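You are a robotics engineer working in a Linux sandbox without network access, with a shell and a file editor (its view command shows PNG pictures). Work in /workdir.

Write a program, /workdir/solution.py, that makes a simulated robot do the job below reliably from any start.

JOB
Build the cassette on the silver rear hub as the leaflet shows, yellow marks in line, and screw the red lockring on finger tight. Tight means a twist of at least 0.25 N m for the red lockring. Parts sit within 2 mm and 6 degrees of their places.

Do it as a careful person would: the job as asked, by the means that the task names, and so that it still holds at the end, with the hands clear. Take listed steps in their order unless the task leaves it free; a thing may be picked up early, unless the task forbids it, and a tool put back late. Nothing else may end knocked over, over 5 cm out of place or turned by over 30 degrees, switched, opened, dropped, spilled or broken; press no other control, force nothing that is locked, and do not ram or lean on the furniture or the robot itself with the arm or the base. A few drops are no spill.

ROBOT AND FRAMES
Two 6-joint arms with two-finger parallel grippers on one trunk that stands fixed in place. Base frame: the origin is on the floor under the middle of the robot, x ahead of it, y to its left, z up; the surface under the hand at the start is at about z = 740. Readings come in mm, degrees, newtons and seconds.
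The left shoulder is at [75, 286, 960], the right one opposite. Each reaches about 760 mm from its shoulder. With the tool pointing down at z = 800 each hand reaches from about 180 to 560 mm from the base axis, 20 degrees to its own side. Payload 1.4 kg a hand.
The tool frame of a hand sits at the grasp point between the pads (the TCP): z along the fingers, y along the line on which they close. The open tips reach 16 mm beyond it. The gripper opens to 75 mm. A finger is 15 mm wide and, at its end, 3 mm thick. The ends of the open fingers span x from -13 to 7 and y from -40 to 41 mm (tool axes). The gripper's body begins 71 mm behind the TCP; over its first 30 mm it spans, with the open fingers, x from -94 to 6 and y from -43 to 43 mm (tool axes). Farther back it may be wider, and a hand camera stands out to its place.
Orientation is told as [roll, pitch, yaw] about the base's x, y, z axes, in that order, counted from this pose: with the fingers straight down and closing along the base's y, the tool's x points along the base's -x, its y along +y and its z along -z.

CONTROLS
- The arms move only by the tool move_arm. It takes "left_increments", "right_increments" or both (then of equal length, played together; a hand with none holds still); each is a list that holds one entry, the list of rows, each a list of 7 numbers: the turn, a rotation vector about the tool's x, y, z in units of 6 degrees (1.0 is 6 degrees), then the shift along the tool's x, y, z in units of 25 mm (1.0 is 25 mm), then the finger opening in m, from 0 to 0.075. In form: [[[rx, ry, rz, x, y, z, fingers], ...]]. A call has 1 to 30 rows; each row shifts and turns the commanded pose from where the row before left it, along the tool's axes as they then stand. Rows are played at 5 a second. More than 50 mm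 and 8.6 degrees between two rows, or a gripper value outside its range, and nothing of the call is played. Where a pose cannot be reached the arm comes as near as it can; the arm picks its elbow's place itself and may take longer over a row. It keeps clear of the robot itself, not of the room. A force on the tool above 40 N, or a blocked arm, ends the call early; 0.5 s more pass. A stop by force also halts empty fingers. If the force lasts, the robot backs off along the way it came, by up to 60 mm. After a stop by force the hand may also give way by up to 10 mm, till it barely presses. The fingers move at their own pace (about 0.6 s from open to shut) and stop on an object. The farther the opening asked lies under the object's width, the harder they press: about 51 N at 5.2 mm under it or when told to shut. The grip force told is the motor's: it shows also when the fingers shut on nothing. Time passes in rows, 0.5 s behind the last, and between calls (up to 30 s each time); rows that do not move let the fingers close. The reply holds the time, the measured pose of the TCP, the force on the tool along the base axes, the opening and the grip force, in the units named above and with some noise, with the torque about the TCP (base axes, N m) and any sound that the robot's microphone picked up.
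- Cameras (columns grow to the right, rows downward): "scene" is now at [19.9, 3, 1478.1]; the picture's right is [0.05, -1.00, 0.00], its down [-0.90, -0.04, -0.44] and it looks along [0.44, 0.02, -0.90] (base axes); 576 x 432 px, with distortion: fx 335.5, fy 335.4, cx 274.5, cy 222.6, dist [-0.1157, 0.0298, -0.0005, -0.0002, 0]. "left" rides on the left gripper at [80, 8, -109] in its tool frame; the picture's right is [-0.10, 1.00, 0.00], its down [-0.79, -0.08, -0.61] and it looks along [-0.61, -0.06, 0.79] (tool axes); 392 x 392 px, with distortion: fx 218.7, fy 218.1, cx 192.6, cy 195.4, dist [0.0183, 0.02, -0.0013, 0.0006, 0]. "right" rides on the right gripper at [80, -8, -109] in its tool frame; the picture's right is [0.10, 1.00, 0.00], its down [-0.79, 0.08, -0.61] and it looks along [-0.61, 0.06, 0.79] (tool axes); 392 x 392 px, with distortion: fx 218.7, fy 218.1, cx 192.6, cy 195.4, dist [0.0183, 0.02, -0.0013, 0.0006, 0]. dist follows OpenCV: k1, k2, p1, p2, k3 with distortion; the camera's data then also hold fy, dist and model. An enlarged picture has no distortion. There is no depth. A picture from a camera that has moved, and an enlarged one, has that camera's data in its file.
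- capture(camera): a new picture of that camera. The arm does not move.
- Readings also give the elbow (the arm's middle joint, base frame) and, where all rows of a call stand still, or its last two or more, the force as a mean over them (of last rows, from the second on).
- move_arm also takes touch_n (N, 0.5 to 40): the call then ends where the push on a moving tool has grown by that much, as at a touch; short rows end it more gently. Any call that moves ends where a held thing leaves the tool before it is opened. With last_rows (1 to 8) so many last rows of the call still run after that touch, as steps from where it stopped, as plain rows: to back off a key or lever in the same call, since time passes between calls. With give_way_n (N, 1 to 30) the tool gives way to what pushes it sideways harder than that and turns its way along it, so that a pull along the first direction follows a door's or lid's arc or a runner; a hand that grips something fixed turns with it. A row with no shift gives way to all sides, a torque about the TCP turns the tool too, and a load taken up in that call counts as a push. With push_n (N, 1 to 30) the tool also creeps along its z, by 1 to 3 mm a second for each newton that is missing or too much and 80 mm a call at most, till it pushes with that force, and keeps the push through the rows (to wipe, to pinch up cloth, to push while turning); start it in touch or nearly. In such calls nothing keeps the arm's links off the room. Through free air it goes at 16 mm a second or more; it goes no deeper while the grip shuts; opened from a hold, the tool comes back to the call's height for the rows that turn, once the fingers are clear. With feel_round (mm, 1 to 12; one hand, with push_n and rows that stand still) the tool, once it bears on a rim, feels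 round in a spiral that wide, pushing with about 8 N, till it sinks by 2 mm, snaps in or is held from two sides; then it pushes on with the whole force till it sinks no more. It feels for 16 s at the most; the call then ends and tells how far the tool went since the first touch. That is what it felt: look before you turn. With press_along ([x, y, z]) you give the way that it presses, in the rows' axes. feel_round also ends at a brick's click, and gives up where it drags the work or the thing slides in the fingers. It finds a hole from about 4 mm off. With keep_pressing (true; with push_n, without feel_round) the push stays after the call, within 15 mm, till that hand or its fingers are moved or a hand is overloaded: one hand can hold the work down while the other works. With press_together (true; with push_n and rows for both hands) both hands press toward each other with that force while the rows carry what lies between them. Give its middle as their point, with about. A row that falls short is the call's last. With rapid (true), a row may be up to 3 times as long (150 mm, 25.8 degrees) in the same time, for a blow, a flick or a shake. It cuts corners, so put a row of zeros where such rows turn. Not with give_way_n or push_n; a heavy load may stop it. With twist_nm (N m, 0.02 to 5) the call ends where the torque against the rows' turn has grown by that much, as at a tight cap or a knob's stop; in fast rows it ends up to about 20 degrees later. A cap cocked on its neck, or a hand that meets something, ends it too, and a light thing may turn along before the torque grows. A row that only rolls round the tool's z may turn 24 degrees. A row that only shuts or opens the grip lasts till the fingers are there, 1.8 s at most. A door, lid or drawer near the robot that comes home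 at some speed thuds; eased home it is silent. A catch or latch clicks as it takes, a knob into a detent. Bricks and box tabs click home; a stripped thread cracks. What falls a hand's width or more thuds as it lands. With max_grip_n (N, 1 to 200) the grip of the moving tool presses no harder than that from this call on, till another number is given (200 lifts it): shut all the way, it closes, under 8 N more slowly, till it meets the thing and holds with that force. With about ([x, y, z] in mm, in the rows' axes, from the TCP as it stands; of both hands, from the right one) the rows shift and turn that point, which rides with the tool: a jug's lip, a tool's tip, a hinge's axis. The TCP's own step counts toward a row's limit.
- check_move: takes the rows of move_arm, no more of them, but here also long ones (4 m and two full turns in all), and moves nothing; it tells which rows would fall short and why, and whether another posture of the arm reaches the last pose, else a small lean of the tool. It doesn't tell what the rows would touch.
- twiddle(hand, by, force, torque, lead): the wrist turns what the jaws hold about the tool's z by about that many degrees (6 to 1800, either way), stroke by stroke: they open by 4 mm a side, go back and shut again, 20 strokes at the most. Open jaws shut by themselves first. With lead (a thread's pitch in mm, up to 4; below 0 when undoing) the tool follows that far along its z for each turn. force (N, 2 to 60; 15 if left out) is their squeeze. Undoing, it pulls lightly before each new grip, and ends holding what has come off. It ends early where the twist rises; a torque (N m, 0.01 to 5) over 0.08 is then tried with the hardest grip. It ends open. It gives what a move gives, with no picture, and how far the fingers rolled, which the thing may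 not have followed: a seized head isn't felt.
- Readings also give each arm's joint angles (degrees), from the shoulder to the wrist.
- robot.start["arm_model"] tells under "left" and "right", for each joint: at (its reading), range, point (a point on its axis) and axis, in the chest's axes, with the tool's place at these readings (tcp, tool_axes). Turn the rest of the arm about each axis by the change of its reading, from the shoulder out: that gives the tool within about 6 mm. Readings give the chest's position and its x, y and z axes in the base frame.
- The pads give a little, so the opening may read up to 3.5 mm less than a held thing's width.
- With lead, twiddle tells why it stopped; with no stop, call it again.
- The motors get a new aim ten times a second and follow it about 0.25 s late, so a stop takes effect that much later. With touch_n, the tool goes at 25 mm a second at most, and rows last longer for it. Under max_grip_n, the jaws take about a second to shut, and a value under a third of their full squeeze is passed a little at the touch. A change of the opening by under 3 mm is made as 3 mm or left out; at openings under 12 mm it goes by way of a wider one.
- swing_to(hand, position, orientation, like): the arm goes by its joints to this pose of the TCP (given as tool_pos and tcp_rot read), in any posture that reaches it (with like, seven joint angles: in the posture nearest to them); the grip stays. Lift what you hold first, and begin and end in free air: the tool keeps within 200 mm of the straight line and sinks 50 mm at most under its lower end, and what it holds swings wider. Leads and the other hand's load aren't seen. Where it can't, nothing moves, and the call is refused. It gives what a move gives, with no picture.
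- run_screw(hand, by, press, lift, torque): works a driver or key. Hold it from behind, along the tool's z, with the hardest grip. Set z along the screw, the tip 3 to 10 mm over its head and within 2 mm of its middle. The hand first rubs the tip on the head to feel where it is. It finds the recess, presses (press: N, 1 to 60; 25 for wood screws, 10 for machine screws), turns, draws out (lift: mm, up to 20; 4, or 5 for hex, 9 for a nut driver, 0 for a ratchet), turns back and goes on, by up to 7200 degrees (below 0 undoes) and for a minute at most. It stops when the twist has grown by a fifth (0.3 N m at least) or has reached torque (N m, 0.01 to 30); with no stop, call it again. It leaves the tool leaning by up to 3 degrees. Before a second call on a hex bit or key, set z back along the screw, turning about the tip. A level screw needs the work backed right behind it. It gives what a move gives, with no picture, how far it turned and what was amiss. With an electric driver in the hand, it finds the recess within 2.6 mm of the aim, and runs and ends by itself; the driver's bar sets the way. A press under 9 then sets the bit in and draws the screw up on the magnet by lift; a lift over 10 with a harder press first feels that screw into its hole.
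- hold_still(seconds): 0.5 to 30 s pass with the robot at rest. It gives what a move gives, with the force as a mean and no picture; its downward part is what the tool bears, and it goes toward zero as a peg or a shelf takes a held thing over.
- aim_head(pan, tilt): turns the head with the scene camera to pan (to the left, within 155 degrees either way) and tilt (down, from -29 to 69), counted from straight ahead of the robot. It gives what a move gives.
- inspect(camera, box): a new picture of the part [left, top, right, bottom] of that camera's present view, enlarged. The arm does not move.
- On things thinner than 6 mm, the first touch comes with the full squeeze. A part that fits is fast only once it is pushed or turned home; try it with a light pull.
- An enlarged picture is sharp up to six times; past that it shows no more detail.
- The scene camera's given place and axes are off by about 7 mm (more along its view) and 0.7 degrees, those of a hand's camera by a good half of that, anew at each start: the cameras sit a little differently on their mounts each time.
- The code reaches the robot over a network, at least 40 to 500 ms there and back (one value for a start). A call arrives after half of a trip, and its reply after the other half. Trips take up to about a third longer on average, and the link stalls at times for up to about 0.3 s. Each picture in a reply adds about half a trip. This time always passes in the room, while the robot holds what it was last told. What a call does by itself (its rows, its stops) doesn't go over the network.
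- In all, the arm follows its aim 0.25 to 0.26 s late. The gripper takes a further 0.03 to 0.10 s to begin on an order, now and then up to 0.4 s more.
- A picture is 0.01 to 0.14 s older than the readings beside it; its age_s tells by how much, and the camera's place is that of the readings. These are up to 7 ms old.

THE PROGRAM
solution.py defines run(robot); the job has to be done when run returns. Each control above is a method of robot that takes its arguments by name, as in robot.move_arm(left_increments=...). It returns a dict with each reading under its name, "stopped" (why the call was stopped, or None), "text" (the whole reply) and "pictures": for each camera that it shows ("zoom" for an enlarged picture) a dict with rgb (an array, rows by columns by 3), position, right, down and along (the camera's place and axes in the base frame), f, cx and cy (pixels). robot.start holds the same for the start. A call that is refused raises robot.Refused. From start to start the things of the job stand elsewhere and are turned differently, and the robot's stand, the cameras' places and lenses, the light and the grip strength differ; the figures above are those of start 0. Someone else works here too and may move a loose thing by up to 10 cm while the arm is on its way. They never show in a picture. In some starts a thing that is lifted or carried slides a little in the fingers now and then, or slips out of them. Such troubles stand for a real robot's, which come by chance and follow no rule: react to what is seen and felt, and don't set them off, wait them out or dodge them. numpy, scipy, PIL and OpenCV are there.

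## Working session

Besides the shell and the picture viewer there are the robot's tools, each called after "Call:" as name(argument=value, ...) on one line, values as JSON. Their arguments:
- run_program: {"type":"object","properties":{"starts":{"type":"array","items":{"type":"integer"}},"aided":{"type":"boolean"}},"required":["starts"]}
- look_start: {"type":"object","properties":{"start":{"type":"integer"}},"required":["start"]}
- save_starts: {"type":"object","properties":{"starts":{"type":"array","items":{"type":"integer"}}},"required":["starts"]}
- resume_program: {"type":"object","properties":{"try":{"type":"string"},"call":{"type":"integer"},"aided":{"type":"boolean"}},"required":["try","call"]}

Start 0 reads:
clock: 0.0
left_tool_pos: [262.9, 73.4, 987.4]
left_tcp_rot: [-0.2, 0.2, 0.1]
left_wrist_force: [-0.5, -0.5, 0.0]
left_torque: [-0.01, 0.02, -0.05]
left_width: 75.0
left_grip_force: 0.1
left_joint angles: [42.4, 13.9, 0.0, 87.3, 78.8, 89.7, 42.5]
left_elbow: [121.2, 244.0, 1216.2]
right_tool_pos: [307.2, -139.6, 990.7]
right_tcp_rot: [0.2, -1.2, 0.1]
right_wrist_force: [0.1, -1.0, 0.0]
right_torque: [-0.02, 0.02, -0.02]
right_width: 75.0
right_grip_force: 0.0
right_joint angles: [29.0, 12.2, 0.0, 88.4, 78.3, 90.4, 28.9]
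right_elbow: [126.0, -263.0, 1218.1]
chest position: [-0.0, 0.0, 960.1]
chest axes: [[1.0, 0.0004, 0.0], [-0.0004, 1.0, 0.0], [0.0, 0.0, 1.0]]
head pan, tilt: [2.6, 63.7]
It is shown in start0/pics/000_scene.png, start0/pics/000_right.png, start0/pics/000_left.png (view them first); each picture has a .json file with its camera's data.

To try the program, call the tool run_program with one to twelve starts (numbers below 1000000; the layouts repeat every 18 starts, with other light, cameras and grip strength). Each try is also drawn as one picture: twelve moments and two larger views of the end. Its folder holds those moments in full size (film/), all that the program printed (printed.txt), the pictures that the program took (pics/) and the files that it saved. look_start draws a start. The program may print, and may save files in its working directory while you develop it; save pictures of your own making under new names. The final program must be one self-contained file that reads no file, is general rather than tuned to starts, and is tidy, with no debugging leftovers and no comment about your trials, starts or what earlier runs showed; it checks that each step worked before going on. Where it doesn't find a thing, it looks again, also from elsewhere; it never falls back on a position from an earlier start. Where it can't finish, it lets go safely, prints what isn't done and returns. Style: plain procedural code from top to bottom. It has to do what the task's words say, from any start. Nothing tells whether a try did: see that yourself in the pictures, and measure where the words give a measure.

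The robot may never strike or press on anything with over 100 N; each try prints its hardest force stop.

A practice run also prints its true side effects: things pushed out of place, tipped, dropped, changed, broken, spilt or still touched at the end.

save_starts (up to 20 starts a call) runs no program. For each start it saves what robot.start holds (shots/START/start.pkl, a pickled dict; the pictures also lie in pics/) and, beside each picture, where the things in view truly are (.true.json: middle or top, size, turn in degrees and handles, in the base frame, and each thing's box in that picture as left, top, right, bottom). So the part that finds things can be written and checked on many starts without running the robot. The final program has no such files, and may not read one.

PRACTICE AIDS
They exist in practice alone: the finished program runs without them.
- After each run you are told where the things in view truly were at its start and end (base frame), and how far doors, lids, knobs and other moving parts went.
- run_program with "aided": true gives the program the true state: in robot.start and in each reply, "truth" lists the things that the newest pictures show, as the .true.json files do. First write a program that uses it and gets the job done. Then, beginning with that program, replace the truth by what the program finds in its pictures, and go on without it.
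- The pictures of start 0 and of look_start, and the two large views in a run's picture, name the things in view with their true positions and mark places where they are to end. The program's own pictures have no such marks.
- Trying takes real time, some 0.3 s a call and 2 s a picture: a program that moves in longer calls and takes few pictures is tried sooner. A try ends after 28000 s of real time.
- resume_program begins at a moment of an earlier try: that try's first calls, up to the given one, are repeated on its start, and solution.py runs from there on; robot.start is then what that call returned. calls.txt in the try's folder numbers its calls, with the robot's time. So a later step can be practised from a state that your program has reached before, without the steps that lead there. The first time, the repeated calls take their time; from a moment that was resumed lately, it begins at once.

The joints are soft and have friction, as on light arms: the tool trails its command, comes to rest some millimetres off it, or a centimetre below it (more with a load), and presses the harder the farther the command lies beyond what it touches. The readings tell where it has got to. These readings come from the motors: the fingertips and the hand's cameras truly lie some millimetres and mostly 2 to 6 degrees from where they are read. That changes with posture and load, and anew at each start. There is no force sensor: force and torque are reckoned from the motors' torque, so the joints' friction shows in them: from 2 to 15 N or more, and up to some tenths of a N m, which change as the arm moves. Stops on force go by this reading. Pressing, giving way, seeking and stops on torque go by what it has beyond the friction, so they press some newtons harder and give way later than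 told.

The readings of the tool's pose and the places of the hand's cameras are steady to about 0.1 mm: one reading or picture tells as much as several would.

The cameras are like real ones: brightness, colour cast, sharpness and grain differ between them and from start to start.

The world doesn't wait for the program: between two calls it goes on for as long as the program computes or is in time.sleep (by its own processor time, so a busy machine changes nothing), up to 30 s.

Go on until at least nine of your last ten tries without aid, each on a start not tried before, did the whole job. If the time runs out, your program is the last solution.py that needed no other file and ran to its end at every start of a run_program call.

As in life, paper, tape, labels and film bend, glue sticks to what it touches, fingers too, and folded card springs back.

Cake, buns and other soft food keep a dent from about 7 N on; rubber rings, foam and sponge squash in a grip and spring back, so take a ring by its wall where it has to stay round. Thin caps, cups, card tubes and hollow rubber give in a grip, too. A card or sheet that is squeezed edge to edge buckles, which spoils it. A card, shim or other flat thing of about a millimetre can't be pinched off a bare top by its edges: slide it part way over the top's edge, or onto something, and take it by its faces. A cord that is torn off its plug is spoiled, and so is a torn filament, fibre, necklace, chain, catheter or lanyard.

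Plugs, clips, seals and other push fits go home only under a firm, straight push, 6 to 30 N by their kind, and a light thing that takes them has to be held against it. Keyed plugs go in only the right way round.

```bash
cd /workdir; ls -laR . | head -50; cat start0/pics/*.json; nproc; free -g; python3 -c "import cv2, scipy, numpy; print(cv2.__version__, scipy.__version__, numpy.__version__)"
```

```text
.:
total 16
drwxr-xr-x  4 agent agent 4096 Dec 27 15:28 .
drwxr-xr-x 22 root  root  4096 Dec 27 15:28 ..
drwxr-xr-x  2 agent agent 4096 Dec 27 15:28 pics
drwxr-xr-x  3 agent agent 4096 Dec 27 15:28 start0

./pics:
total 8
drwxr-xr-x 2 agent agent 4096 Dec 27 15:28 .
drwxr-xr-x 4 agent agent 4096 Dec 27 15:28 ..

./start0:
total 12
drwxr-xr-x 3 agent agent 4096 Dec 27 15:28 .
drwxr-xr-x 4 agent agent 4096 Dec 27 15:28 ..
drwxr-xr-x 2 agent agent 4096 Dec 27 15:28 pics

./start0/pics:
total 844
drwxr-xr-x 2 agent agent   4096 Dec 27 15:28 .
drwxr-xr-x 3 agent agent   4096 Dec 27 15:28 ..
-rw-r--r-- 1 agent agent    273 Jan  1  1970 000_left.json
-rw-r--r-- 1 agent agent 228043 Jan  1  1970 000_left.png
-rw-r--r-- 1 agent agent    271 Jan  1  1970 000_right.json
-rw-r--r-- 1 agent agent 230901 Jan  1  1970 000_right.png
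-rw-r--r-- 1 agent agent    270 Jan  1  1970 000_scene.json
-rw-r--r-- 1 agent agent 380693 Jan  1  1970 000_scene.png
{"position": [182.6, 81.5, 1096.6], "right": [0.0957, 0.9954, -0.0057], "down": [0.7893, -0.0724, 0.6098], "along": [0.6065, -0.0629, -0.7925], "f": 218.7, "cx": 192.6, "cy": 195.4, "fy": 218.1, "dist": [0.0183, 0.02, -0.0013, 0.0006, 0], "model": "radial", "age_s": 0.051}{"position": [224.9, -148.9, 1098.6], "right": [-0.0997, 0.995, 0.0002], "down": [0.7741, 0.0774, 0.6284], "along": [0.6252, 0.0629, -0.7779], "f": 218.7, "cx": 192.6, "cy": 195.4, "fy": 218.1, "dist": [0.0183, 0.02, -0.0013, 0.0006, 0], "model": "radial", "age_s": 0.04}{"position": [19.9, 3.0, 1478.1], "right": [0.0457, -0.999, 0.0], "down": [-0.8956, -0.041, -0.443], "along": [0.4425, 0.0203, -0.8965], "f": 335.5, "cx": 274.5, "cy": 222.6, "fy": 335.4, "dist": [-0.1157, 0.0298, -0.0005, -0.0002, 0], "model": "radial", "age_s": 0.048}2
               total        used        free      shared  buff/cache   available
Mem:               3           0           3           0           0           3
Swap:              0           0           0
4.12.0 1.16.1 2.3.5
```

View /workdir/start0/pics/000_scene.png

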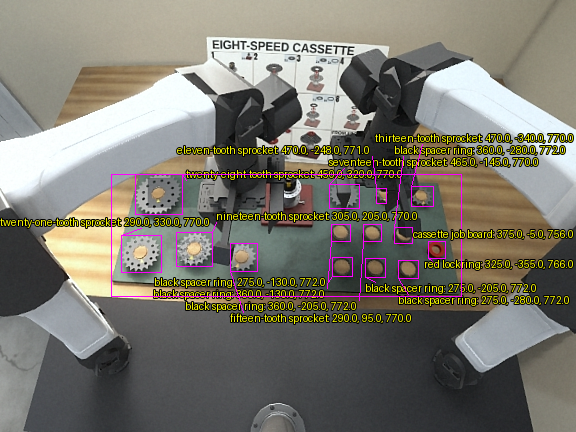

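View /workdir/start0/pics/000_right.png

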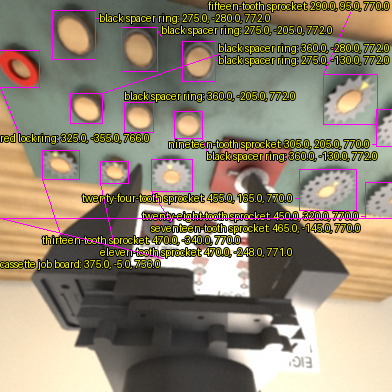

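View /workdir/start0/pics/000_left.png

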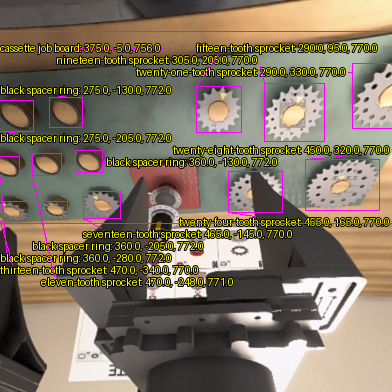

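Call:
save_starts(starts=[0,1,2,3,4,5,6,7,8,9,10,11,12,13,14,15,16,17])

```text
shots/0: start.pkl, pics/000_scene.true.json, pics/000_right.true.json, pics/000_left.true.json
shots/1: start.pkl, pics/000_scene.true.json, pics/000_right.true.json, pics/000_left.true.json
shots/2: start.pkl, pics/000_scene.true.json, pics/000_right.true.json, pics/000_left.true.json
shots/3: start.pkl, pics/000_scene.true.json, pics/000_right.true.json, pics/000_left.true.json
shots/4: start.pkl, pics/000_scene.true.json, pics/000_right.true.json, pics/000_left.true.json
shots/5: start.pkl, pics/000_scene.true.json, pics/000_right.true.json, pics/000_left.true.json
shots/6: start.pkl, pics/000_scene.true.json, pics/000_right.true.json, pics/000_left.true.json
shots/7: start.pkl, pics/000_scene.true.json, pics/000_right.true.json, pics/000_left.true.json
shots/8: start.pkl, pics/000_scene.true.json, pics/000_right.true.json, pics/000_left.true.json
shots/9: start.pkl, pics/000_scene.true.json, pics/000_right.true.json, pics/000_left.true.json
shots/10: start.pkl, pics/000_scene.true.json, pics/000_right.true.json, pics/000_left.true.json
shots/11: start.pkl, pics/000_scene.true.json, pics/000_right.true.json, pics/000_left.true.json
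shots/12: start.pkl, pics/000_scene.true.json, pics/000_right.true.json, pics/000_left.true.json
shots/13: start.pkl, pics/000_scene.true.json, pics/000_right.true.json, pics/000_left.true.json
shots/14: start.pkl, pics/000_scene.true.json, pics/000_right.true.json, pics/000_left.true.json
shots/15: start.pkl, pics/000_scene.true.json, pics/000_right.true.json, pics/000_left.true.json
shots/16: start.pkl, pics/000_scene.true.json, pics/000_right.true.json, pics/000_left.true.json
shots/17: start.pkl, pics/000_scene.true.json, pics/000_right.true.json, pics/000_left.true.json
```

Call:
look_start(start=1)

```text
clock: 0.0
left_tool_pos: [266.5, 61.8, 987.9]
left_tcp_rot: [0.0, -0.3, -0.1]
left_wrist_force: [0.2, -0.5, 0.2]
left_torque: [-0.03, 0.0, 0.03]
left_width: 75.0
left_grip_force: 0.1
left_joint angles: [43.7, 16.1, 0.0, 84.3, 79.4, 90.3, 43.6]
left_elbow: [126.9, 236.2, 1214.0]
right_tool_pos: [287.8, -168.5, 987.5]
right_tcp_rot: [0.4, 0.0, 0.1]
right_wrist_force: [0.1, -0.7, 0.2]
right_torque: [-0.01, -0.01, -0.01]
right_width: 75.0
right_grip_force: 0.1
right_joint angles: [25.6, 6.3, 0.0, 96.2, 77.3, 89.6, 25.5]
right_elbow: [103.8, -279.0, 1221.9]
chest position: [-0.0, -0.1, 960.1]
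chest axes: [[1.0, 0.0004, 0.0], [-0.0004, 1.0, 0.0], [0.0, 0.0, 1.0]]
head pan, tilt: [3.2, 60.1]
pictures: runs/002_start1/pics/000_scene.png, runs/002_start1/pics/000_right.png, runs/002_start1/pics/000_left.png
```

```bash
cd /workdir; ls -R shots/0 runs; cat shots/0/pics/000_scene.true.json; python3 -c "
import pickle
d=pickle.load(open('shots/0/start.pkl','rb'))
for k,v in d.items():
    if k=='pictures':
        for c,p in v.items(): print(c,{a:(b if a!='rgb' else b.shape) for a,b in p.items()})
    else: print(k,':',v)
"
```

```text
runs:
002_start1

runs/002_start1:
pics

runs/002_start1/pics:
000_left.json
000_left.png
000_right.json
000_right.png
000_scene.json
000_scene.png

shots/0:
pics
start.pkl

shots/0/pics:
000_left.json
000_left.png
000_left.true.json
000_right.json
000_right.png
000_right.true.json
000_scene.json
000_scene.png
000_scene.true.json
{"time_s": 0.0, "things": [{"name": "twenty-eight-tooth sprocket", "centre": [450.0, 320.0, 770.0], "size": [115.0, 117.0, 2.0], "yaw": -78.0, "tilt": 0, "foot_top_z": [769.0, 771.0], "box": [135, 174, 182, 214]}, {"name": "black spacer ring", "centre": [275.0, -130.0, 772.0], "size": [43.0, 43.0, 3.0], "yaw": -90.0, "tilt": 0, "foot_top_z": [771.0, 774.0], "box": [332, 257, 352, 276]}, {"name": "twenty-four-tooth sprocket", "centre": [455.0, 165.0, 770.0], "size": [99.0, 101.0, 2.0], "yaw": -105.0, "tilt": 0, "foot_top_z": [769.0, 771.0]}, {"name": "black spacer ring", "centre": [275.0, -205.0, 772.0], "size": [43.0, 43.0, 3.0], "yaw": -90.0, "tilt": 0, "foot_top_z": [771.0, 774.0], "box": [365, 258, 385, 277]}, {"name": "twenty-one-tooth sprocket", "centre": [290.0, 330.0, 770.0], "size": [88.0, 89.0, 2.0], "yaw": -70.0, "tilt": 0, "foot_top_z": [769.0, 771.0], "box": [121, 235, 161, 272]}, {"name": "black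 spacer ring", "centre": [275.0, -280.0, 772.0], "size": [43.0, 43.0, 3.0], "yaw": -90.0, "tilt": 0, "foot_top_z": [771.0, 774.0], "box": [398, 260, 418, 278]}, {"name": "nineteen-tooth sprocket", "centre": [305.0, 205.0, 770.0], "size": [80.0, 81.0, 2.0], "yaw": -98.0, "tilt": 0, "foot_top_z": [769.0, 771.0], "box": [176, 232, 212, 266]}, {"name": "black spacer ring", "centre": [360.0, -130.0, 772.0], "size": [43.0, 43.0, 3.0], "yaw": -90.0, "tilt": 0, "foot_top_z": [771.0, 774.0], "box": [331, 224, 350, 241]}, {"name": "seventeen-tooth sprocket", "centre": [465.0, -145.0, 770.0], "size": [72.0, 73.0, 2.0], "yaw": -76.0, "tilt": 0, "foot_top_z": [769.0, 771.0], "box": [329, 184, 359, 208]}, {"name": "black spacer ring", "centre": [360.0, -205.0, 772.0], "size": [43.0, 43.0, 3.0], "yaw": -90.0, "tilt": 0, "foot_top_z": [771.0, 774.0], "box": [363, 224, 381, 241]}, {"name": "fifteen-tooth sprocket", "centre": [290.0, 95.0, 770.0], "size": [64.0, 65.0, 2.0], "yaw": -108.0, "tilt": 0, "foot_top_z": [769.0, 771.0], "box": [230, 243, 257, 271]}, {"name": "black spacer ring", "centre": [360.0, -280.0, 772.0], "size": [43.0, 43.0, 3.0], "yaw": -90.0, "tilt": 0, "foot_top_z": [771.0, 774.0], "box": [394, 227, 412, 243]}, {"name": "thirteen-tooth sprocket", "centre": [470.0, -340.0, 770.0], "size": [56.0, 57.0, 2.0], "yaw": -81.0, "tilt": 0, "foot_top_z": [769.0, 771.0], "box": [411, 186, 433, 206]}, {"name": "eleven-tooth sprocket", "centre": [470.0, -248.0, 771.0], "size": [48.0, 48.0, 5.0], "yaw": -102.0, "tilt": 0, "foot_top_z": [769.0, 774.0], "box": [376, 188, 386, 203]}, {"name": "red lockring", "centre": [325.0, -355.0, 766.0], "size": [40.0, 40.0, 10.0], "yaw": -90.0, "tilt": 0, "foot_top_z": [761.0, 771.0], "box": [428, 241, 445, 258]}, {"name": "cassette job board", "centre":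 [375.0, -5.0, 756.0], "size": [800.0, 300.0, 33.0], "yaw": -90.0, "tilt": 0, "foot_top_z": [740.0, 773.0], "box": [111, 174, 461, 296]}]}stopped : None
text : clock: 0.0
left_tool_pos: [262.9, 73.4, 987.4]
left_tcp_rot: [-0.2, 0.2, 0.1]
left_wrist_force: [-0.5, -0.5, 0.0]
left_torque: [-0.01, 0.02, -0.05]
left_width: 75.0
left_grip_force: 0.1
left_joint angles: [42.4, 13.9, 0.0, 87.3, 78.8, 89.7, 42.5]
left_elbow: [121.2, 244.0, 1216.2]
right_tool_pos: [307.2, -139.6, 990.7]
right_tcp_rot: [0.2, -1.2, 0.1]
right_wrist_force: [0.1, -1.0, 0.0]
right_torque: [-0.02, 0.02, -0.02]
right_width: 75.0
right_grip_force: 0.0
right_joint angles: [29.0, 12.2, 0.0, 88.4, 78.3, 90.4, 28.9]
right_elbow: [126.0, -263.0, 1218.1]
chest position: [-0.0, 0.0, 960.1]
chest axes: [[1.0, 0.0004, 0.0], [-0.0004, 1.0, 0.0], [0.0, 0.0, 1.0]]
head pan, tilt: [2.6, 63.7]
clock : 0.0
left_tool_pos : [262.9, 73.4, 987.4]
left_tcp_rot : [-0.2, 0.2, 0.1]
left_wrist_force : [-0.5, -0.5, 0.0]
left_torque : [-0.01, 0.02, -0.05]
left_width : 75.0
left_grip_force : 0.1
left_joint angles : [42.4, 13.9, 0.0, 87.3, 78.8, 89.7, 42.5]
left_elbow : [121.2, 244.0, 1216.2]
right_tool_pos : [307.2, -139.6, 990.7]
right_tcp_rot : [0.2, -1.2, 0.1]
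right_wrist_force : [0.1, -1.0, 0.0]
right_torque : [-0.02, 0.02, -0.02]
right_width : 75.0
right_grip_force : 0.0
right_joint angles : [29.0, 12.2, 0.0, 88.4, 78.3, 90.4, 28.9]
right_elbow : [126.0, -263.0, 1218.1]
chest position : [-0.0, 0.0, 960.1]
chest axes : [[1.0, 0.0004, 0.0], [-0.0004, 1.0, 0.0], [0.0, 0.0, 1.0]]
head pan, tilt : [2.6, 63.7]
scene {'position': array([  19.9,    3. , 1478.1]), 'right': array([ 0.0457, -0.999 ,  0.    ]), 'down': array([-0.8956, -0.041 , -0.443 ]), 'along': array([ 0.4425,  0.0203, -0.8965]), 'f': 335.5, 'cx': 274.5, 'cy': 222.6, 'fy': 335.4, 'dist': array([-0.1157,  0.0298, -0.0005, -0.0002,  0.    ]), 'model': 'radial', 'age_s': 0.048, 'rgb': (432, 576, 3)}
right {'position': array([ 224.9, -148.9, 1098.6]), 'right': array([-9.97e-02,  9.95e-01,  2.00e-04]), 'down': array([0.7741, 0.0774, 0.6284]), 'along': array([ 0.6252,  0.0629, -0.7779]), 'f': 218.7, 'cx': 192.6, 'cy': 195.4, 'fy': 218.1, 'dist': array([ 0.0183,  0.02  , -0.0013,  0.0006,  0.    ]), 'model': 'radial', 'age_s': 0.04, 'rgb': (392, 392, 3)}
left {'position': array([ 182.6,   81.5, 1096.6]), 'right': array([ 0.0957,  0.9954, -0.0057]), 'down': array([ 0.7893, -0.0724,  0.6098]), 'along': array([ 0.6065, -0.0629, -0.7925]), 'f': 218.7, 'cx': 192.6, 'cy': 195.4, 'fy': 218.1, 'dist': array([ 0.0183,  0.02  , -0.0013,  0.0006,  0.    ]), 'model': 'radial', 'age_s': 0.051, 'rgb': (392, 392, 3)}
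arm_model : {'left': {'at': [42.39, 13.85, 0.0, 87.34, 78.81, 89.7, 42.49], 'range': [[-148.0, 173.0], [-88.0, 118.0], [0.0, 0.0], [2.0, 175.0], [-88.0, 88.0], [2.0, 178.0], [-118.0, 118.0]], 'point': [[60.0, 300.0, -40.9], [74.8, 286.5, 0.0], [74.8, 286.5, 0.0], [121.4, 243.9, 256.3], [307.5, 74.0, 267.6], [336.7, 47.4, 193.6], [307.4, 73.9, 158.3]], 'axis': [[0.0, 0.0, -1.0], [0.6742, 0.7385, 0.0], [0.0, 0.0, 0.0], [0.6742, 0.7385, 0.0], [0.6742, 0.7385, 0.0], [0.7385, -0.6742, -0.0001], [0.0036, 0.0039, 1.0]], 'slides': [False, False, False, False, False, False, False], 'tcp': [263.0, 73.3, 27.5], 'tool_axes': [[-1.0, -0.0017, 0.0036], [-0.0017, 1.0, -0.0039], [-0.0036, -0.0039, -1.0]]}, 'right': {'at': [29.03, 12.17, 0.0, 88.43, 78.26, 90.38, 28.9], 'range': [[-148.0, 173.0], [-88.0, 118.0], [0.0, 0.0], [2.0, 175.0], [-88.0, 88.0], [2.0, 178.0], [-118.0, 118.0]], 'point': [[60.0, -300.0, -40.9], [77.5, -290.3, 0.0], [77.5, -290.3, 0.0], [126.2, -263.3, 258.1], [346.4, -141.1, 272.0], [382.2, -121.2, 198.8], [348.4, -140.2, 162.7]], 'axis': [[0.0, 0.0, 1.0], [-0.4852, 0.8744, 0.0], [0.0, 0.0, 0.0], [-0.4852, 0.8744, 0.0], [-0.4852, 0.8744, 0.0], [-0.8742, -0.4851, -0.0198], [0.0206, 0.0038, -0.9998]], 'slides': [False, False, False, False, False, False, False], 'tcp': [307.1, -139.8, 30.8], 'tool_axes': [[-0.9998, -0.0021, -0.0206], [-0.0021, 1.0, 0.0038], [0.0206, 0.0038, -0.9998]]}}
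```

View /workdir/runs/002_start1/pics/000_scene.png

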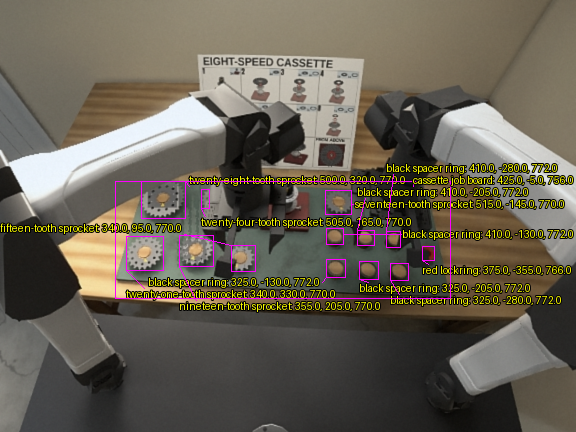

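```bash
cd /workdir; python3 -c "
import json,pickle
import numpy as np
from PIL import Image
ims=[]
for s in range(18):
    T={}
    for c in ['scene','left','right']:
        for t in json.load(open(f'shots/{s}/pics/000_{c}.true.json'))['things']:
            T[(t['name'],tuple(t['centre']))]=t
    d=pickle.load(open(f'shots/{s}/start.pkl','rb'))
    print(s,d['left_tool_pos'],d['right_tool_pos'],d['head pan, tilt'],d['chest position'])
    print('   ',' | '.join(f\"{k[0].replace('-tooth sprocket','').replace('black spacer ring','sp').replace('twenty','2')} {k[1][0]:.0f},{k[1][1]:.0f},{k[1][2]:.0f} y{t['yaw']:.0f}\" for k,t in sorted(T.items())))
    ims.append(d['pictures']['scene']['rgb'])
g=np.vstack([np.hstack(ims[i*3:i*3+3]) for i in range(3)]);Image.fromarray(g).save('pics/a.png')
g=np.vstack([np.hstack(ims[9+i*3:9+i*3+3]) for i in range(3)]);Image.fromarray(g).save('pics/b.png')
"
```

```text
0 [262.9, 73.4, 987.4] [307.2, -139.6, 990.7] [2.6, 63.7] [-0.0, 0.0, 960.1]
    sp 275,-280,772 y-90 | sp 275,-205,772 y-90 | sp 275,-130,772 y-90 | sp 360,-280,772 y-90 | sp 360,-205,772 y-90 | sp 360,-130,772 y-90 | cassette job board 375,-5,756 y-90 | eleven 470,-248,771 y-102 | fifteen 290,95,770 y-108 | nineteen 305,205,770 y-98 | red lockring 325,-355,766 y-90 | seventeen 465,-145,770 y-76 | thirteen 470,-340,770 y-81 | 2-eight 450,320,770 y-78 | 2-four 455,165,770 y-105 | 2-one 290,330,770 y-70
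1 [266.5, 61.8, 987.9] [287.8, -168.5, 987.5] [3.2, 60.1] [-0.0, -0.1, 960.1]
    sp 325,-280,772 y-90 | sp 325,-205,772 y-90 | sp 325,-130,772 y-90 | sp 410,-280,772 y-90 | sp 410,-205,772 y-90 | sp 410,-130,772 y-90 | cassette job board 425,-5,756 y-90 | eleven 520,-248,771 y-102 | fifteen 340,95,770 y-108 | nineteen 355,205,770 y-98 | red lockring 375,-355,766 y-90 | seventeen 515,-145,770 y-76 | thirteen 520,-340,770 y-81 | 2-eight 500,320,770 y-78 | 2-four 505,165,770 y-105 | 2-one 340,330,770 y-70
2 [266.3, 64.7, 987.9] [342.9, -241.3, 987.7] [-1.7, 63.4] [-0.1, -0.0, 959.9]
    sp 275,-330,772 y-90 | sp 275,-255,772 y-90 | sp 275,-180,772 y-90 | sp 360,-330,772 y-90 | sp 360,-255,772 y-90 | sp 360,-180,772 y-90 | cassette job board 375,-55,756 y-90 | eleven 470,-298,771 y-102 | fifteen 290,45,770 y-108 | nineteen 305,155,770 y-98 | red lockring 325,-405,766 y-90 | seventeen 465,-195,770 y-76 | thirteen 470,-390,770 y-81 | 2-eight 450,270,770 y-78 | 2-four 455,115,770 y-105 | 2-one 290,280,770 y-70
3 [293.1, 157.9, 987.9] [281.7, -431.0, 984.7] [13.8, 64.0] [0.1, -0.3, 960.1]
    sp 325,-180,772 y-90 | sp 325,-105,772 y-90 | sp 325,-30,772 y-90 | sp 410,-180,772 y-90 | sp 410,-105,772 y-90 | sp 410,-30,772 y-90 | cassette job board 425,95,756 y-90 | eleven 520,-148,771 y-102 | fifteen 340,195,770 y-108 | nineteen 355,305,770 y-98 | red lockring 375,-255,766 y-90 | seventeen 515,-45,770 y-76 | thirteen 520,-240,770 y-81 | 2-eight 500,420,770 y-78 | 2-four 505,265,770 y-105 | 2-one 340,430,770 y-70
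4 [289.1, 165.8, 987.8] [301.4, -141.3, 988.1] [9.1, 63.7] [-0.0, 0.1, 959.9]
    sp 275,-230,772 y-90 | sp 275,-155,772 y-90 | sp 275,-80,772 y-90 | sp 360,-230,772 y-90 | sp 360,-155,772 y-90 | sp 360,-80,772 y-90 | eleven 470,-198,771 y-102 | fifteen 290,145,770 y-108 | nineteen 305,255,770 y-98 | red lockring 325,-305,766 y-90 | seventeen 465,-95,770 y-76 | silver rear hub 435,45,819 y-90 | thirteen 470,-290,770 y-81 | 2-eight 450,370,770 y-78 | 2-four 455,215,770 y-105 | 2-one 290,380,770 y-70
5 [304.9, 133.1, 987.4] [281.3, -179.1, 1010.3] [0.1, 63.4] [-0.0, 0.1, 960.0]
    sp 275,-280,772 y-90 | sp 275,-205,772 y-90 | sp 275,-130,772 y-90 | sp 360,-280,772 y-90 | sp 360,-205,772 y-90 | sp 360,-130,772 y-90 | eleven 470,-248,771 y-102 | fifteen 290,95,770 y-108 | nineteen 305,205,770 y-98 | red lockring 325,-355,766 y-90 | seventeen 465,-145,770 y-76 | silver rear hub 435,-5,819 y-90 | thirteen 470,-340,770 y-81 | 2-eight 450,320,770 y-78 | 2-four 455,165,770 y-105 | 2-one 290,330,770 y-70
6 [287.4, 423.3, 984.5] [230.4, -495.9, 986.4] [1.0, 61.8] [-0.0, 0.0, 960.2]
    sp 375,-330,772 y-90 | sp 375,-255,772 y-90 | sp 375,-180,772 y-90 | sp 460,-330,772 y-90 | sp 460,-255,772 y-90 | sp 460,-180,772 y-90 | eleven 570,-298,771 y-102 | fifteen 390,45,770 y-108 | nineteen 405,155,770 y-98 | red lockring 425,-405,766 y-90 | seventeen 565,-195,770 y-76 | thirteen 570,-390,770 y-81 | 2-eight 550,270,770 y-78 | 2-four 555,115,770 y-105 | 2-one 390,280,770 y-70
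7 [292.0, 420.3, 983.5] [225.8, -499.8, 986.1] [-7.7, 63.8] [0.1, 0.1, 960.1]
    sp 325,-330,772 y-90 | sp 325,-255,772 y-90 | sp 325,-180,772 y-90 | sp 410,-330,772 y-90 | sp 410,-255,772 y-90 | sp 410,-180,772 y-90 | eleven 520,-298,771 y-102 | fifteen 340,45,770 y-108 | nineteen 355,155,770 y-98 | red lockring 375,-405,766 y-90 | seventeen 515,-195,770 y-76 | thirteen 520,-390,770 y-81 | 2-eight 500,270,770 y-78 | 2-four 505,115,770 y-105 | 2-one 340,280,770 y-70
8 [312.9, 114.9, 988.5] [267.3, -459.4, 986.2] [1.2, 58.9] [-0.1, -0.3, 960.1]
    sp 375,-230,772 y-90 | sp 375,-155,772 y-90 | sp 375,-80,772 y-90 | sp 460,-230,772 y-90 | sp 460,-155,772 y-90 | sp 460,-80,772 y-90 | cassette job board 475,45,756 y-90 | eleven 570,-198,771 y-102 | fifteen 390,145,770 y-108 | nineteen 405,255,770 y-98 | red lockring 425,-305,766 y-90 | seventeen 565,-95,770 y-76 | thirteen 570,-290,770 y-81 | 2-eight 550,370,770 y-78 | 2-four 555,215,770 y-105 | 2-one 390,380,770 y-70
9 [274.5, 446.5, 1025.4] [249.4, -478.5, 986.9] [-3.8, 67.8] [0.1, 0.1, 960.0]
    sp 375,-280,772 y-90 | sp 375,-205,772 y-90 | sp 375,-130,772 y-90 | sp 460,-280,772 y-90 | sp 460,-205,772 y-90 | sp 460,-130,772 y-90 | eleven 570,-248,771 y-102 | fifteen 390,95,770 y-108 | nineteen 405,205,770 y-98 | red lockring 425,-355,766 y-90 | seventeen 565,-145,770 y-76 | thirteen 570,-340,770 y-81 | 2-eight 550,320,770 y-78 | 2-four 555,165,770 y-105 | 2-one 390,330,770 y-70
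10 [298.6, 145.9, 1026.5] [266.3, -458.6, 985.7] [5.1, 51.7] [-0.1, 0.0, 960.1]
    sp 375,-230,772 y-90 | sp 375,-155,772 y-90 | sp 375,-80,772 y-90 | sp 460,-230,772 y-90 | sp 460,-155,772 y-90 | sp 460,-80,772 y-90 | cassette job board 475,45,756 y-90 | eleven 570,-198,771 y-102 | fifteen 390,145,770 y-108 | nineteen 405,255,770 y-98 | red lockring 425,-305,766 y-90 | seventeen 565,-95,770 y-76 | thirteen 570,-290,770 y-81 | 2-eight 550,370,770 y-78 | 2-four 555,215,770 y-105 | 2-one 390,380,770 y-70
11 [262.3, 81.7, 987.8] [226.0, -499.1, 986.8] [-8.9, 62.8] [0.2, -0.0, 960.0]
    sp 325,-330,772 y-90 | sp 325,-255,772 y-90 | sp 325,-180,772 y-90 | sp 410,-330,772 y-90 | sp 410,-255,772 y-90 | sp 410,-180,772 y-90 | cassette job board 425,-55,756 y-90 | eleven 520,-298,771 y-102 | fifteen 340,45,770 y-108 | nineteen 355,155,770 y-98 | red lockring 375,-405,766 y-90 | seventeen 515,-195,770 y-76 | thirteen 520,-390,770 y-81 | 2-eight 500,270,770 y-78 | 2-four 505,115,770 y-105 | 2-one 340,280,770 y-70
12 [270.3, 19.5, 989.8] [308.2, -246.7, 987.7] [-7.0, 60.7] [0.2, -0.0, 960.3]
    sp 325,-380,772 y-90 | sp 325,-305,772 y-90 | sp 325,-230,772 y-90 | sp 410,-380,772 y-90 | sp 410,-305,772 y-90 | sp 410,-230,772 y-90 | cassette job board 425,-105,756 y-90 | eleven 520,-348,771 y-102 | fifteen 340,-5,770 y-108 | nineteen 355,105,770 y-98 | red lockring 375,-455,766 y-90 | seventeen 515,-245,770 y-76 | thirteen 520,-440,770 y-81 | 2-eight 500,220,770 y-78 | 2-four 505,65,770 y-105 | 2-one 340,230,770 y-70
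13 [326.4, 220.6, 987.7] [286.2, -429.0, 984.8] [19.1, 64.5] [0.0, -0.1, 960.1]
    sp 275,-180,772 y-90 | sp 275,-105,772 y-90 | sp 275,-30,772 y-90 | sp 360,-180,772 y-90 | sp 360,-105,772 y-90 | sp 360,-30,772 y-90 | eleven 470,-148,771 y-102 | fifteen 290,195,770 y-108 | nineteen 305,305,770 y-98 | red lockring 325,-255,766 y-90 | seventeen 465,-45,770 y-76 | silver rear hub 435,95,819 y-90 | thirteen 470,-240,770 y-81 | 2-eight 450,420,770 y-78 | 2-four 455,265,770 y-105 | 2-one 290,430,770 y-70
14 [289.2, 423.7, 986.2] [228.0, -494.6, 1032.9] [-1.5, 68.4] [0.1, 0.1, 959.9]
    sp 375,-330,772 y-90 | sp 375,-255,772 y-90 | sp 375,-180,772 y-90 | sp 460,-330,772 y-90 | sp 460,-255,772 y-90 | sp 460,-180,772 y-90 | eleven 570,-298,771 y-102 | fifteen 390,45,770 y-108 | nineteen 405,155,770 y-98 | red lockring 425,-405,766 y-90 | seventeen 565,-195,770 y-76 | thirteen 570,-390,770 y-81 | 2-eight 550,270,770 y-78 | 2-four 555,115,770 y-105 | 2-one 390,280,770 y-70
15 [270.5, 31.2, 987.8] [333.7, -209.4, 987.4] [-3.1, 61.4] [0.0, -0.0, 960.3]
    sp 275,-330,772 y-90 | sp 275,-255,772 y-90 | sp 275,-180,772 y-90 | sp 360,-330,772 y-90 | sp 360,-255,772 y-90 | sp 360,-180,772 y-90 | cassette job board 375,-55,756 y-90 | eleven 470,-298,771 y-102 | fifteen 290,45,770 y-108 | nineteen 305,155,770 y-98 | red lockring 325,-405,766 y-90 | seventeen 465,-195,770 y-76 | thirteen 470,-390,770 y-81 | 2-eight 450,270,770 y-78 | 2-four 455,115,770 y-105 | 2-one 290,280,770 y-70
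16 [272.0, 30.7, 988.6] [205.2, -516.7, 986.8] [-4.0, 59.9] [0.1, -0.1, 960.0]
    sp 325,-380,772 y-90 | sp 325,-305,772 y-90 | sp 325,-230,772 y-90 | sp 410,-380,772 y-90 | sp 410,-305,772 y-90 | sp 410,-230,772 y-90 | cassette job board 425,-105,756 y-90 | eleven 520,-348,771 y-102 | fifteen 340,-5,770 y-108 | nineteen 355,105,770 y-98 | red lockring 375,-455,766 y-90 | seventeen 515,-245,770 y-76 | thirteen 520,-440,770 y-81 | 2-eight 500,220,770 y-78 | 2-four 505,65,770 y-105 | 2-one 340,230,770 y-70
17 [274.3, 445.7, 984.9] [249.4, -478.0, 985.7] [4.7, 48.6] [0.2, -0.0, 960.0]
    sp 375,-280,772 y-90 | sp 375,-205,772 y-90 | sp 375,-130,772 y-90 | sp 460,-280,772 y-90 | sp 460,-205,772 y-90 | sp 460,-130,772 y-90 | eleven 570,-248,771 y-102 | fifteen 390,95,770 y-108 | nineteen 405,205,770 y-98 | red lockring 425,-355,766 y-90 | seventeen 565,-145,770 y-76 | thirteen 570,-340,770 y-81 | 2-eight 550,320,770 y-78 | 2-four 555,165,770 y-105 | 2-one 390,330,770 y-70
```

View /workdir/pics/a.png

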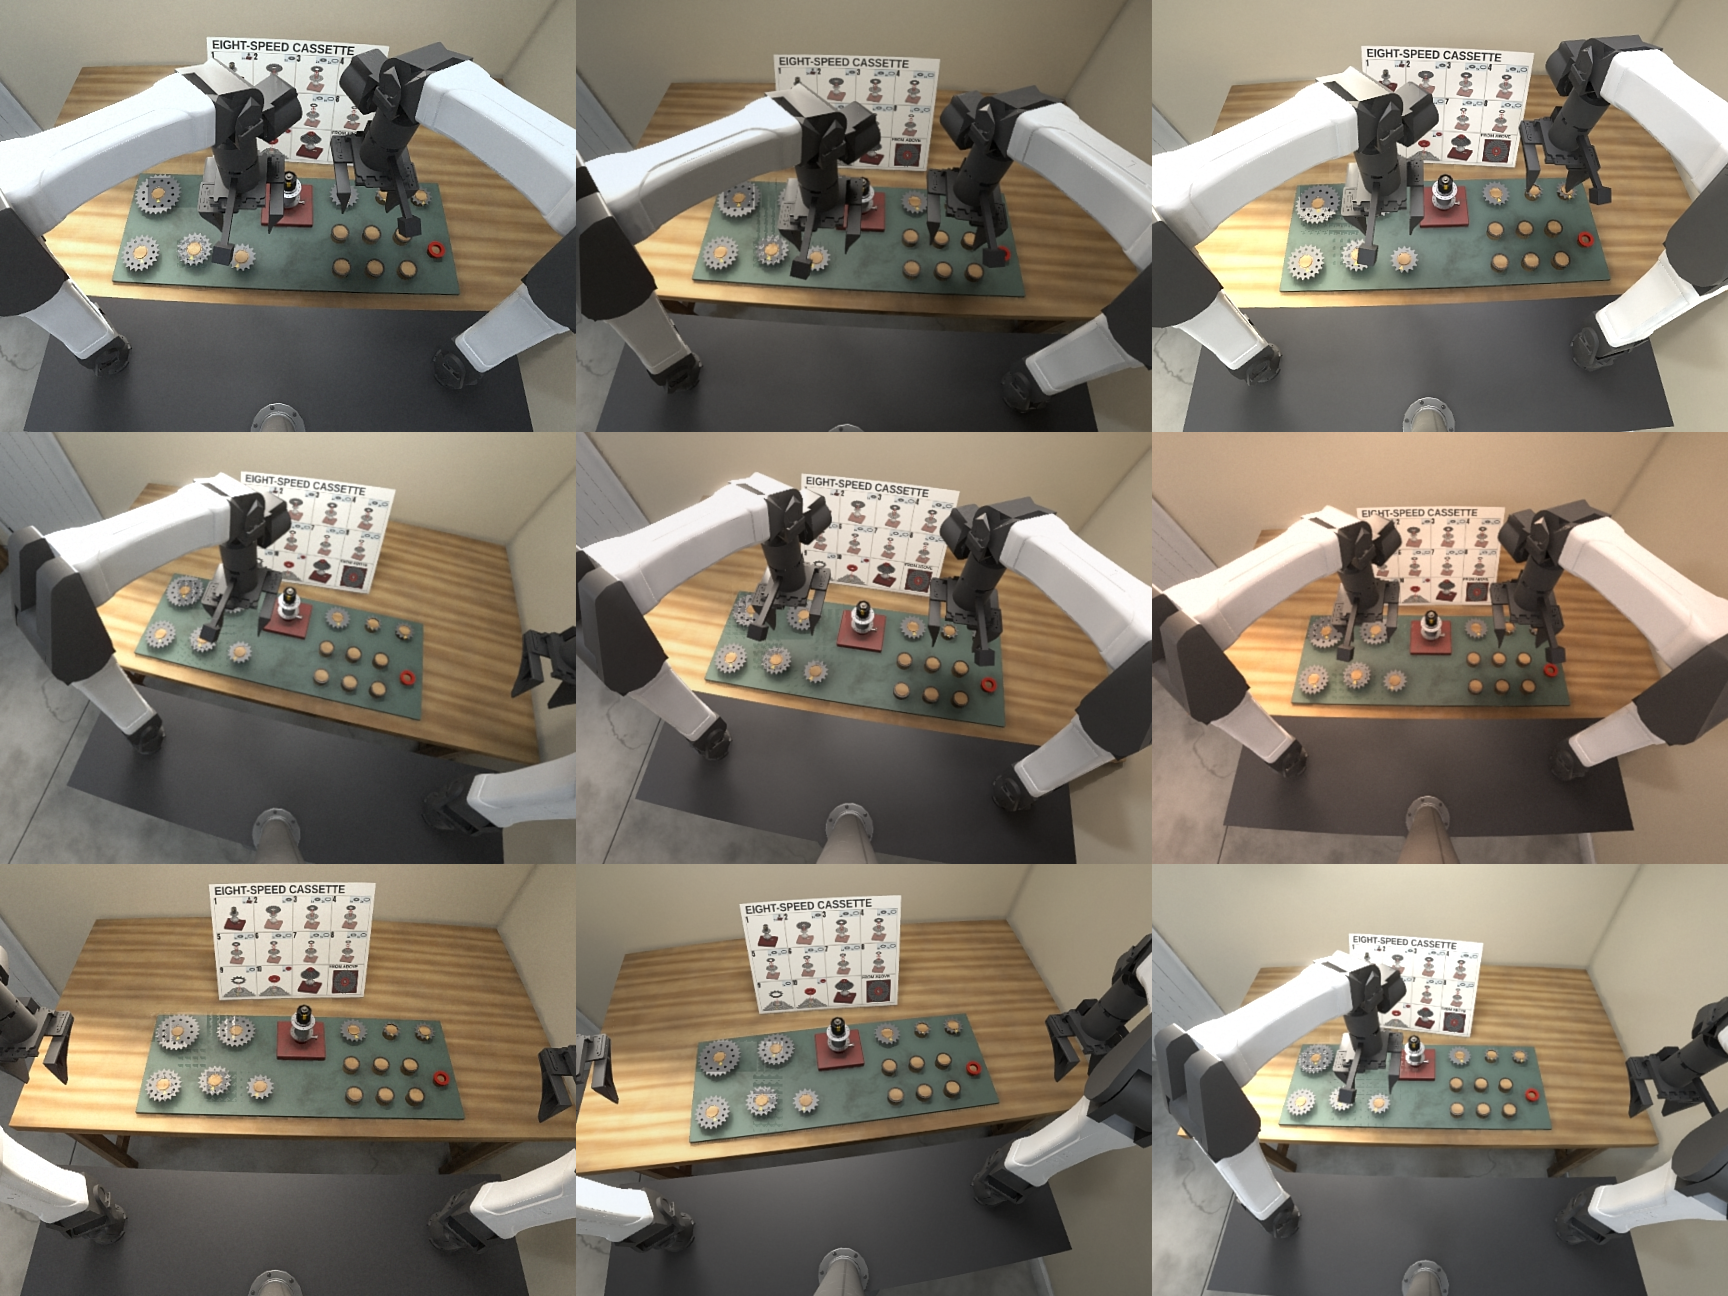

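```bash
cd /workdir; cat > solution.py <<'E'
def run(robot):
    r=robot.inspect(camera="scene", box=[205,15,385,140])
    print(r["text"])
    print({k:v for k,v in r["pictures"]["zoom"].items() if k!="rgb"}, r["pictures"]["zoom"]["rgb"].shape)
    for b in ([210,28,296,92],[290,28,376,92],[210,80,296,144],[290,80,376,144],[266,132,338,204],[145,140,217,212],[205,140,277,212],[335,135,445,205],[335,180,460,250],[135,190,285,250]):
        r=robot.inspect(camera="scene", box=b)
        print({k:v for k,v in r["pictures"]["zoom"].items() if k!="rgb"}, r["pictures"]["zoom"]["rgb"].shape)
    print(r.get("truth"))
    print([x for x in dir(robot) if not x.startswith('_')])
E
```

```text
(no output)
```

Call:
run_program(starts=[6], aided=true)

```text
start 6: the program ran to its end; ended at 6 s after 11 calls; force stops 0; side effects: none; picture: runs/003_start6/film.png
truly, at the start (base frame, mm): twenty-eight-tooth sprocket middle [550.0, 270.0, 770.0], turned -78.0 degrees; black spacer ring middle [375.0, -180.0, 772.0], turned -90.0 degrees; twenty-four-tooth sprocket middle [555.0, 115.0, 770.0], turned -105.0 degrees; black spacer ring middle [375.0, -255.0, 772.0], turned -90.0 degrees; twenty-one-tooth sprocket middle [390.0, 280.0, 770.0], turned -70.0 degrees; black spacer ring middle [375.0, -330.0, 772.0], turned -90.0 degrees; nineteen-tooth sprocket middle [405.0, 155.0, 770.0], turned -98.0 degrees; black spacer ring middle [460.0, -180.0, 772.0], turned -90.0 degrees; seventeen-tooth sprocket middle [565.0, -195.0, 770.0], turned -76.0 degrees; black spacer ring middle [460.0, -255.0, 772.0], turned -90.0 degrees; fifteen-tooth sprocket middle [390.0, 45.0, 770.0], turned -108.0 degrees; black spacer ring middle [460.0, -330.0, 772.0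], turned -90.0 degrees; thirteen-tooth sprocket middle [570.0, -390.0, 770.0], turned -81.0 degrees; eleven-tooth sprocket middle [570.0, -298.0, 771.0], turned -102.0 degrees; red lockring middle [425.0, -405.0, 766.0], turned -90.0 degrees
truly, at the end (base frame, mm): twenty-eight-tooth sprocket middle [550.0, 270.0, 770.0], turned -78.0 degrees; black spacer ring middle [375.0, -180.0, 772.0], turned -90.0 degrees; twenty-four-tooth sprocket middle [555.0, 115.0, 770.0], turned -105.0 degrees; black spacer ring middle [375.0, -255.0, 772.0], turned -90.0 degrees; twenty-one-tooth sprocket middle [390.0, 280.0, 770.0], turned -70.0 degrees; black spacer ring middle [375.0, -330.0, 772.0], turned -90.0 degrees; nineteen-tooth sprocket middle [405.0, 155.0, 770.0], turned -98.0 degrees; black spacer ring middle [460.0, -180.0, 772.0], turned -90.0 degrees; seventeen-tooth sprocket middle [565.0, -195.0, 770.0], turned -76.0 degrees; black spacer ring middle [460.0, -255.0, 772.0], turned -90.0 degrees; fifteen-tooth sprocket middle [390.0, 45.0, 770.0], turned -108.0 degrees; black spacer ring middle [460.0, -330.0, 772.0], turned -90.0 degrees; thirteen-tooth sprocket middle [570.0, -390.0, 770.0], turned -81.0 degrees; eleven-tooth sprocket middle [570.0, -298.0, 771.0], turned -102.0 degrees; red lockring middle [425.0, -405.0, 766.0], turned -90.0 degrees
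e+00, 1.4803e+03]), 'right': array([ 0.0169, -0.9999,  0.    ]), 'down': array([-0.8811, -0.0149, -0.4727]), 'along': array([ 0.4726,  0.008 , -0.8812]), 'f': 1278.2, 'cx': 536.2, 'cy': 227.3, 'age_s': 0.04} (435, 576, 3)
[{'name': 'twenty-eight-tooth sprocket', 'centre': [550.0, 270.0, 770.0], 'size': [115.0, 117.0, 2.0], 'yaw': -78.0, 'tilt': 0, 'foot_top_z': [769.0, 771.0]}, {'name': 'black spacer ring', 'centre': [375.0, -180.0, 772.0], 'size': [43.0, 43.0, 3.0], 'yaw': -90.0, 'tilt': 0, 'foot_top_z': [771.0, 774.0]}, {'name': 'twenty-four-tooth sprocket', 'centre': [555.0, 115.0, 770.0], 'size': [99.0, 101.0, 2.0], 'yaw': -105.0, 'tilt': 0, 'foot_top_z': [769.0, 771.0]}, {'name': 'black spacer ring', 'centre': [375.0, -255.0, 772.0], 'size': [43.0, 43.0, 3.0], 'yaw': -90.0, 'tilt': 0, 'foot_top_z': [771.0, 774.0]}, {'name': 'twenty-one-tooth sprocket', 'centre': [390.0, 280.0, 770.0], 'size': [88.0, 89.0, 2.0], 'yaw': -70.0, 'tilt': 0, 'foot_top_z': [769.0, 771.0]}, {'name': 'black spacer ring', 'centre': [375.0, -330.0, 772.0], 'size': [43.0, 43.0, 3.0], 'yaw': -90.0, 'tilt': 0, 'foot_top_z': [771.0, 774.0]}, {'name': 'nineteen-tooth sprocket', 'centre': [405.0, 155.0, 770.0], 'size': [80.0, 81.0, 2.0], 'yaw': -98.0, 'tilt': 0, 'foot_top_z': [769.0, 771.0]}, {'name': 'black spacer ring', 'centre': [460.0, -180.0, 772.0], 'size': [43.0, 43.0, 3.0], 'yaw': -90.0, 'tilt': 0, 'foot_top_z': [771.0, 774.0]}, {'name': 'seventeen-tooth sprocket', 'centre': [565.0, -195.0, 770.0], 'size': [72.0, 73.0, 2.0], 'yaw': -76.0, 'tilt': 0, 'foot_top_z': [769.0, 771.0]}, {'name': 'black spacer ring', 'centre': [460.0, -255.0, 772.0], 'size': [43.0, 43.0, 3.0], 'yaw': -90.0, 'tilt': 0, 'foot_top_z': [771.0, 774.0]}, {'name': 'fifteen-tooth sprocket', 'centre': [390.0, 45.0, 770.0], 'size':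 [64.0, 65.0, 2.0], 'yaw': -108.0, 'tilt': 0, 'foot_top_z': [769.0, 771.0]}, {'name': 'black spacer ring', 'centre': [460.0, -330.0, 772.0], 'size': [43.0, 43.0, 3.0], 'yaw': -90.0, 'tilt': 0, 'foot_top_z': [771.0, 774.0]}, {'name': 'thirteen-tooth sprocket', 'centre': [570.0, -390.0, 770.0], 'size': [56.0, 57.0, 2.0], 'yaw': -81.0, 'tilt': 0, 'foot_top_z': [769.0, 771.0]}, {'name': 'eleven-tooth sprocket', 'centre': [570.0, -298.0, 771.0], 'size': [48.0, 48.0, 5.0], 'yaw': -102.0, 'tilt': 0, 'foot_top_z': [769.0, 774.0]}, {'name': 'red lockring', 'centre': [425.0, -405.0, 766.0], 'size': [40.0, 40.0, 10.0], 'yaw': -90.0, 'tilt': 0, 'foot_top_z': [761.0, 771.0]}]
['Refused', 'start']
```

```bash
cd /workdir; ls runs/003_start6 runs/003_start6/*/; cat runs/003_start6/calls.txt; head -c 1500 runs/003_start6/printed.txt; python3 -c "
from PIL import Image
import glob
fs=sorted(glob.glob('runs/003_start6/pics/*zoom.png'));print(fs)
ims=[Image.open(f) for f in fs];print([i.size for i in ims])
W=Image.new('RGB',(1152,860))
for k,i in enumerate(ims[1:5]): W.paste(i,((k%2)*576,(k//2)*430))
W.save('pics/a.png')
W=Image.new('RGB',(1728,1000))
for k,i in enumerate(ims[5:11]): W.paste(i,((k%3)*576,(k//3)*576))
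W.save('pics/b.png')
"
```

```text
runs/003_start6:
calls.txt
film
film.png
pics
printed.txt
solution.py

runs/003_start6/film/:
00_0s.png
01_0s.png
02_0s.png
03_5s.png
04_5s.png
05_5s.png
06_5s.png
07_5s.png
08_5s.png
09_6s.png
10_6s.png
11_6s.png

runs/003_start6/pics/:
000_left.json
000_left.png
000_right.json
000_right.png
000_scene.json
000_scene.png
001_zoom.json
001_zoom.png
002_zoom.json
002_zoom.png
003_zoom.json
003_zoom.png
004_zoom.json
004_zoom.png
005_zoom.json
005_zoom.png
006_zoom.json
006_zoom.png
007_zoom.json
007_zoom.png
008_zoom.json
008_zoom.png
009_zoom.json
009_zoom.png
010_zoom.json
010_zoom.png
012_zoom.json
012_zoom.png
1 0.2 s inspect
2 0.8 s inspect
3 1.4 s inspect
4 1.9 s inspect
5 2.4 s inspect
6 3.0 s inspect
7 3.5 s inspect
8 4.1 s inspect
9 4.6 s inspect
10 5.2 s inspect
11 5.8 s inspect
3.04 times; it has an f, cx and cy of its own
{'position': array([2.2400e+01, 1.2000e+00, 1.4803e+03]), 'right': array([ 0.0169, -0.9999,  0.    ]), 'down': array([-0.8811, -0.0149, -0.4727]), 'along': array([ 0.4726,  0.008 , -0.8812]), 'f': 1031.1, 'cx': 221.1, 'cy': 677.1, 'age_s': 0.041} (435, 576, 3)
{'position': array([2.2400e+01, 1.2000e+00, 1.4803e+03]), 'right': array([ 0.0169, -0.9999,  0.    ]), 'down': array([-0.8811, -0.0149, -0.4727]), 'along': array([ 0.4726,  0.008 , -0.8812]), 'f': 2111.0, 'cx': 427.3, 'cy': 1262.4, 'age_s': 0.02} (435, 576, 3)
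{'position': array([2.2400e+01, 1.2000e+00, 1.4803e+03]), 'right': array([ 0.0169, -0.9999,  0.    ]), 'down': array([-0.8811, -0.0149, -0.4727]), 'along': array([ 0.4726,  0.008 , -0.8812]), 'f': 2071.6, 'cx': -85.3, 'cy': 1246.4, 'age_s': 0.042} (435, 576, 3)
{'position': array([2.2400e+01, 1.2000e+00, 1.4803e+03]), 'right': array([ 0.0169, -0.9999,  0.    ]), 'down': array([-0.8811, -0.0149, -0.4727]), 'along': array([ 0.4726,  0.008 , -0.8812]), 'f': 2203.6, 'cx': 431.3, 'cy': 949.2, 'age_s': 0.02} (435, 576, 3)
{'position': array([2.2400e+01, 1.2000e+00, 1.4803e+03]), 'right': array([ 0.0169, -0.9999,  0.    ]), 'down': array([-0.8811, -0.0149, -0.4727]), 'along': array([ 0.4726,  0.008 , -0.8812]), 'f': 2175.9, 'cx': -97.7, 'cy': 942.7, 'age_s': 0.039} (435, 576, 3)
{'position': array([2.2400e+01, 1.2000e+00, 1.4803e+03]), 'right': array([ 0.0169, -0.9999,  0.    ]), 'down': array([-0.8811, -0.0149, -0.4727]), 'a['runs/003_start6/pics/001_zoom.png', 'runs/003_start6/pics/002_zoom.png', 'runs/003_start6/pics/003_zoom.png', 'runs/003_start6/pics/004_zoom.png', 'runs/003_start6/pics/005_zoom.png', 'runs/003_start6/pics/006_zoom.png', 'runs/003_start6/pics/007_zoom.png', 'runs/003_start6/pics/008_zoom.png', 'runs/003_start6/pics/009_zoom.png', 'runs/003_start6/pics/010_zoom.png', 'runs/003_start6/pics/012_zoom.png']
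[(576, 435), (576, 435), (576, 435), (576, 435), (576, 435), (576, 435), (576, 435), (576, 435), (576, 435), (576, 435), (576, 435)]
```

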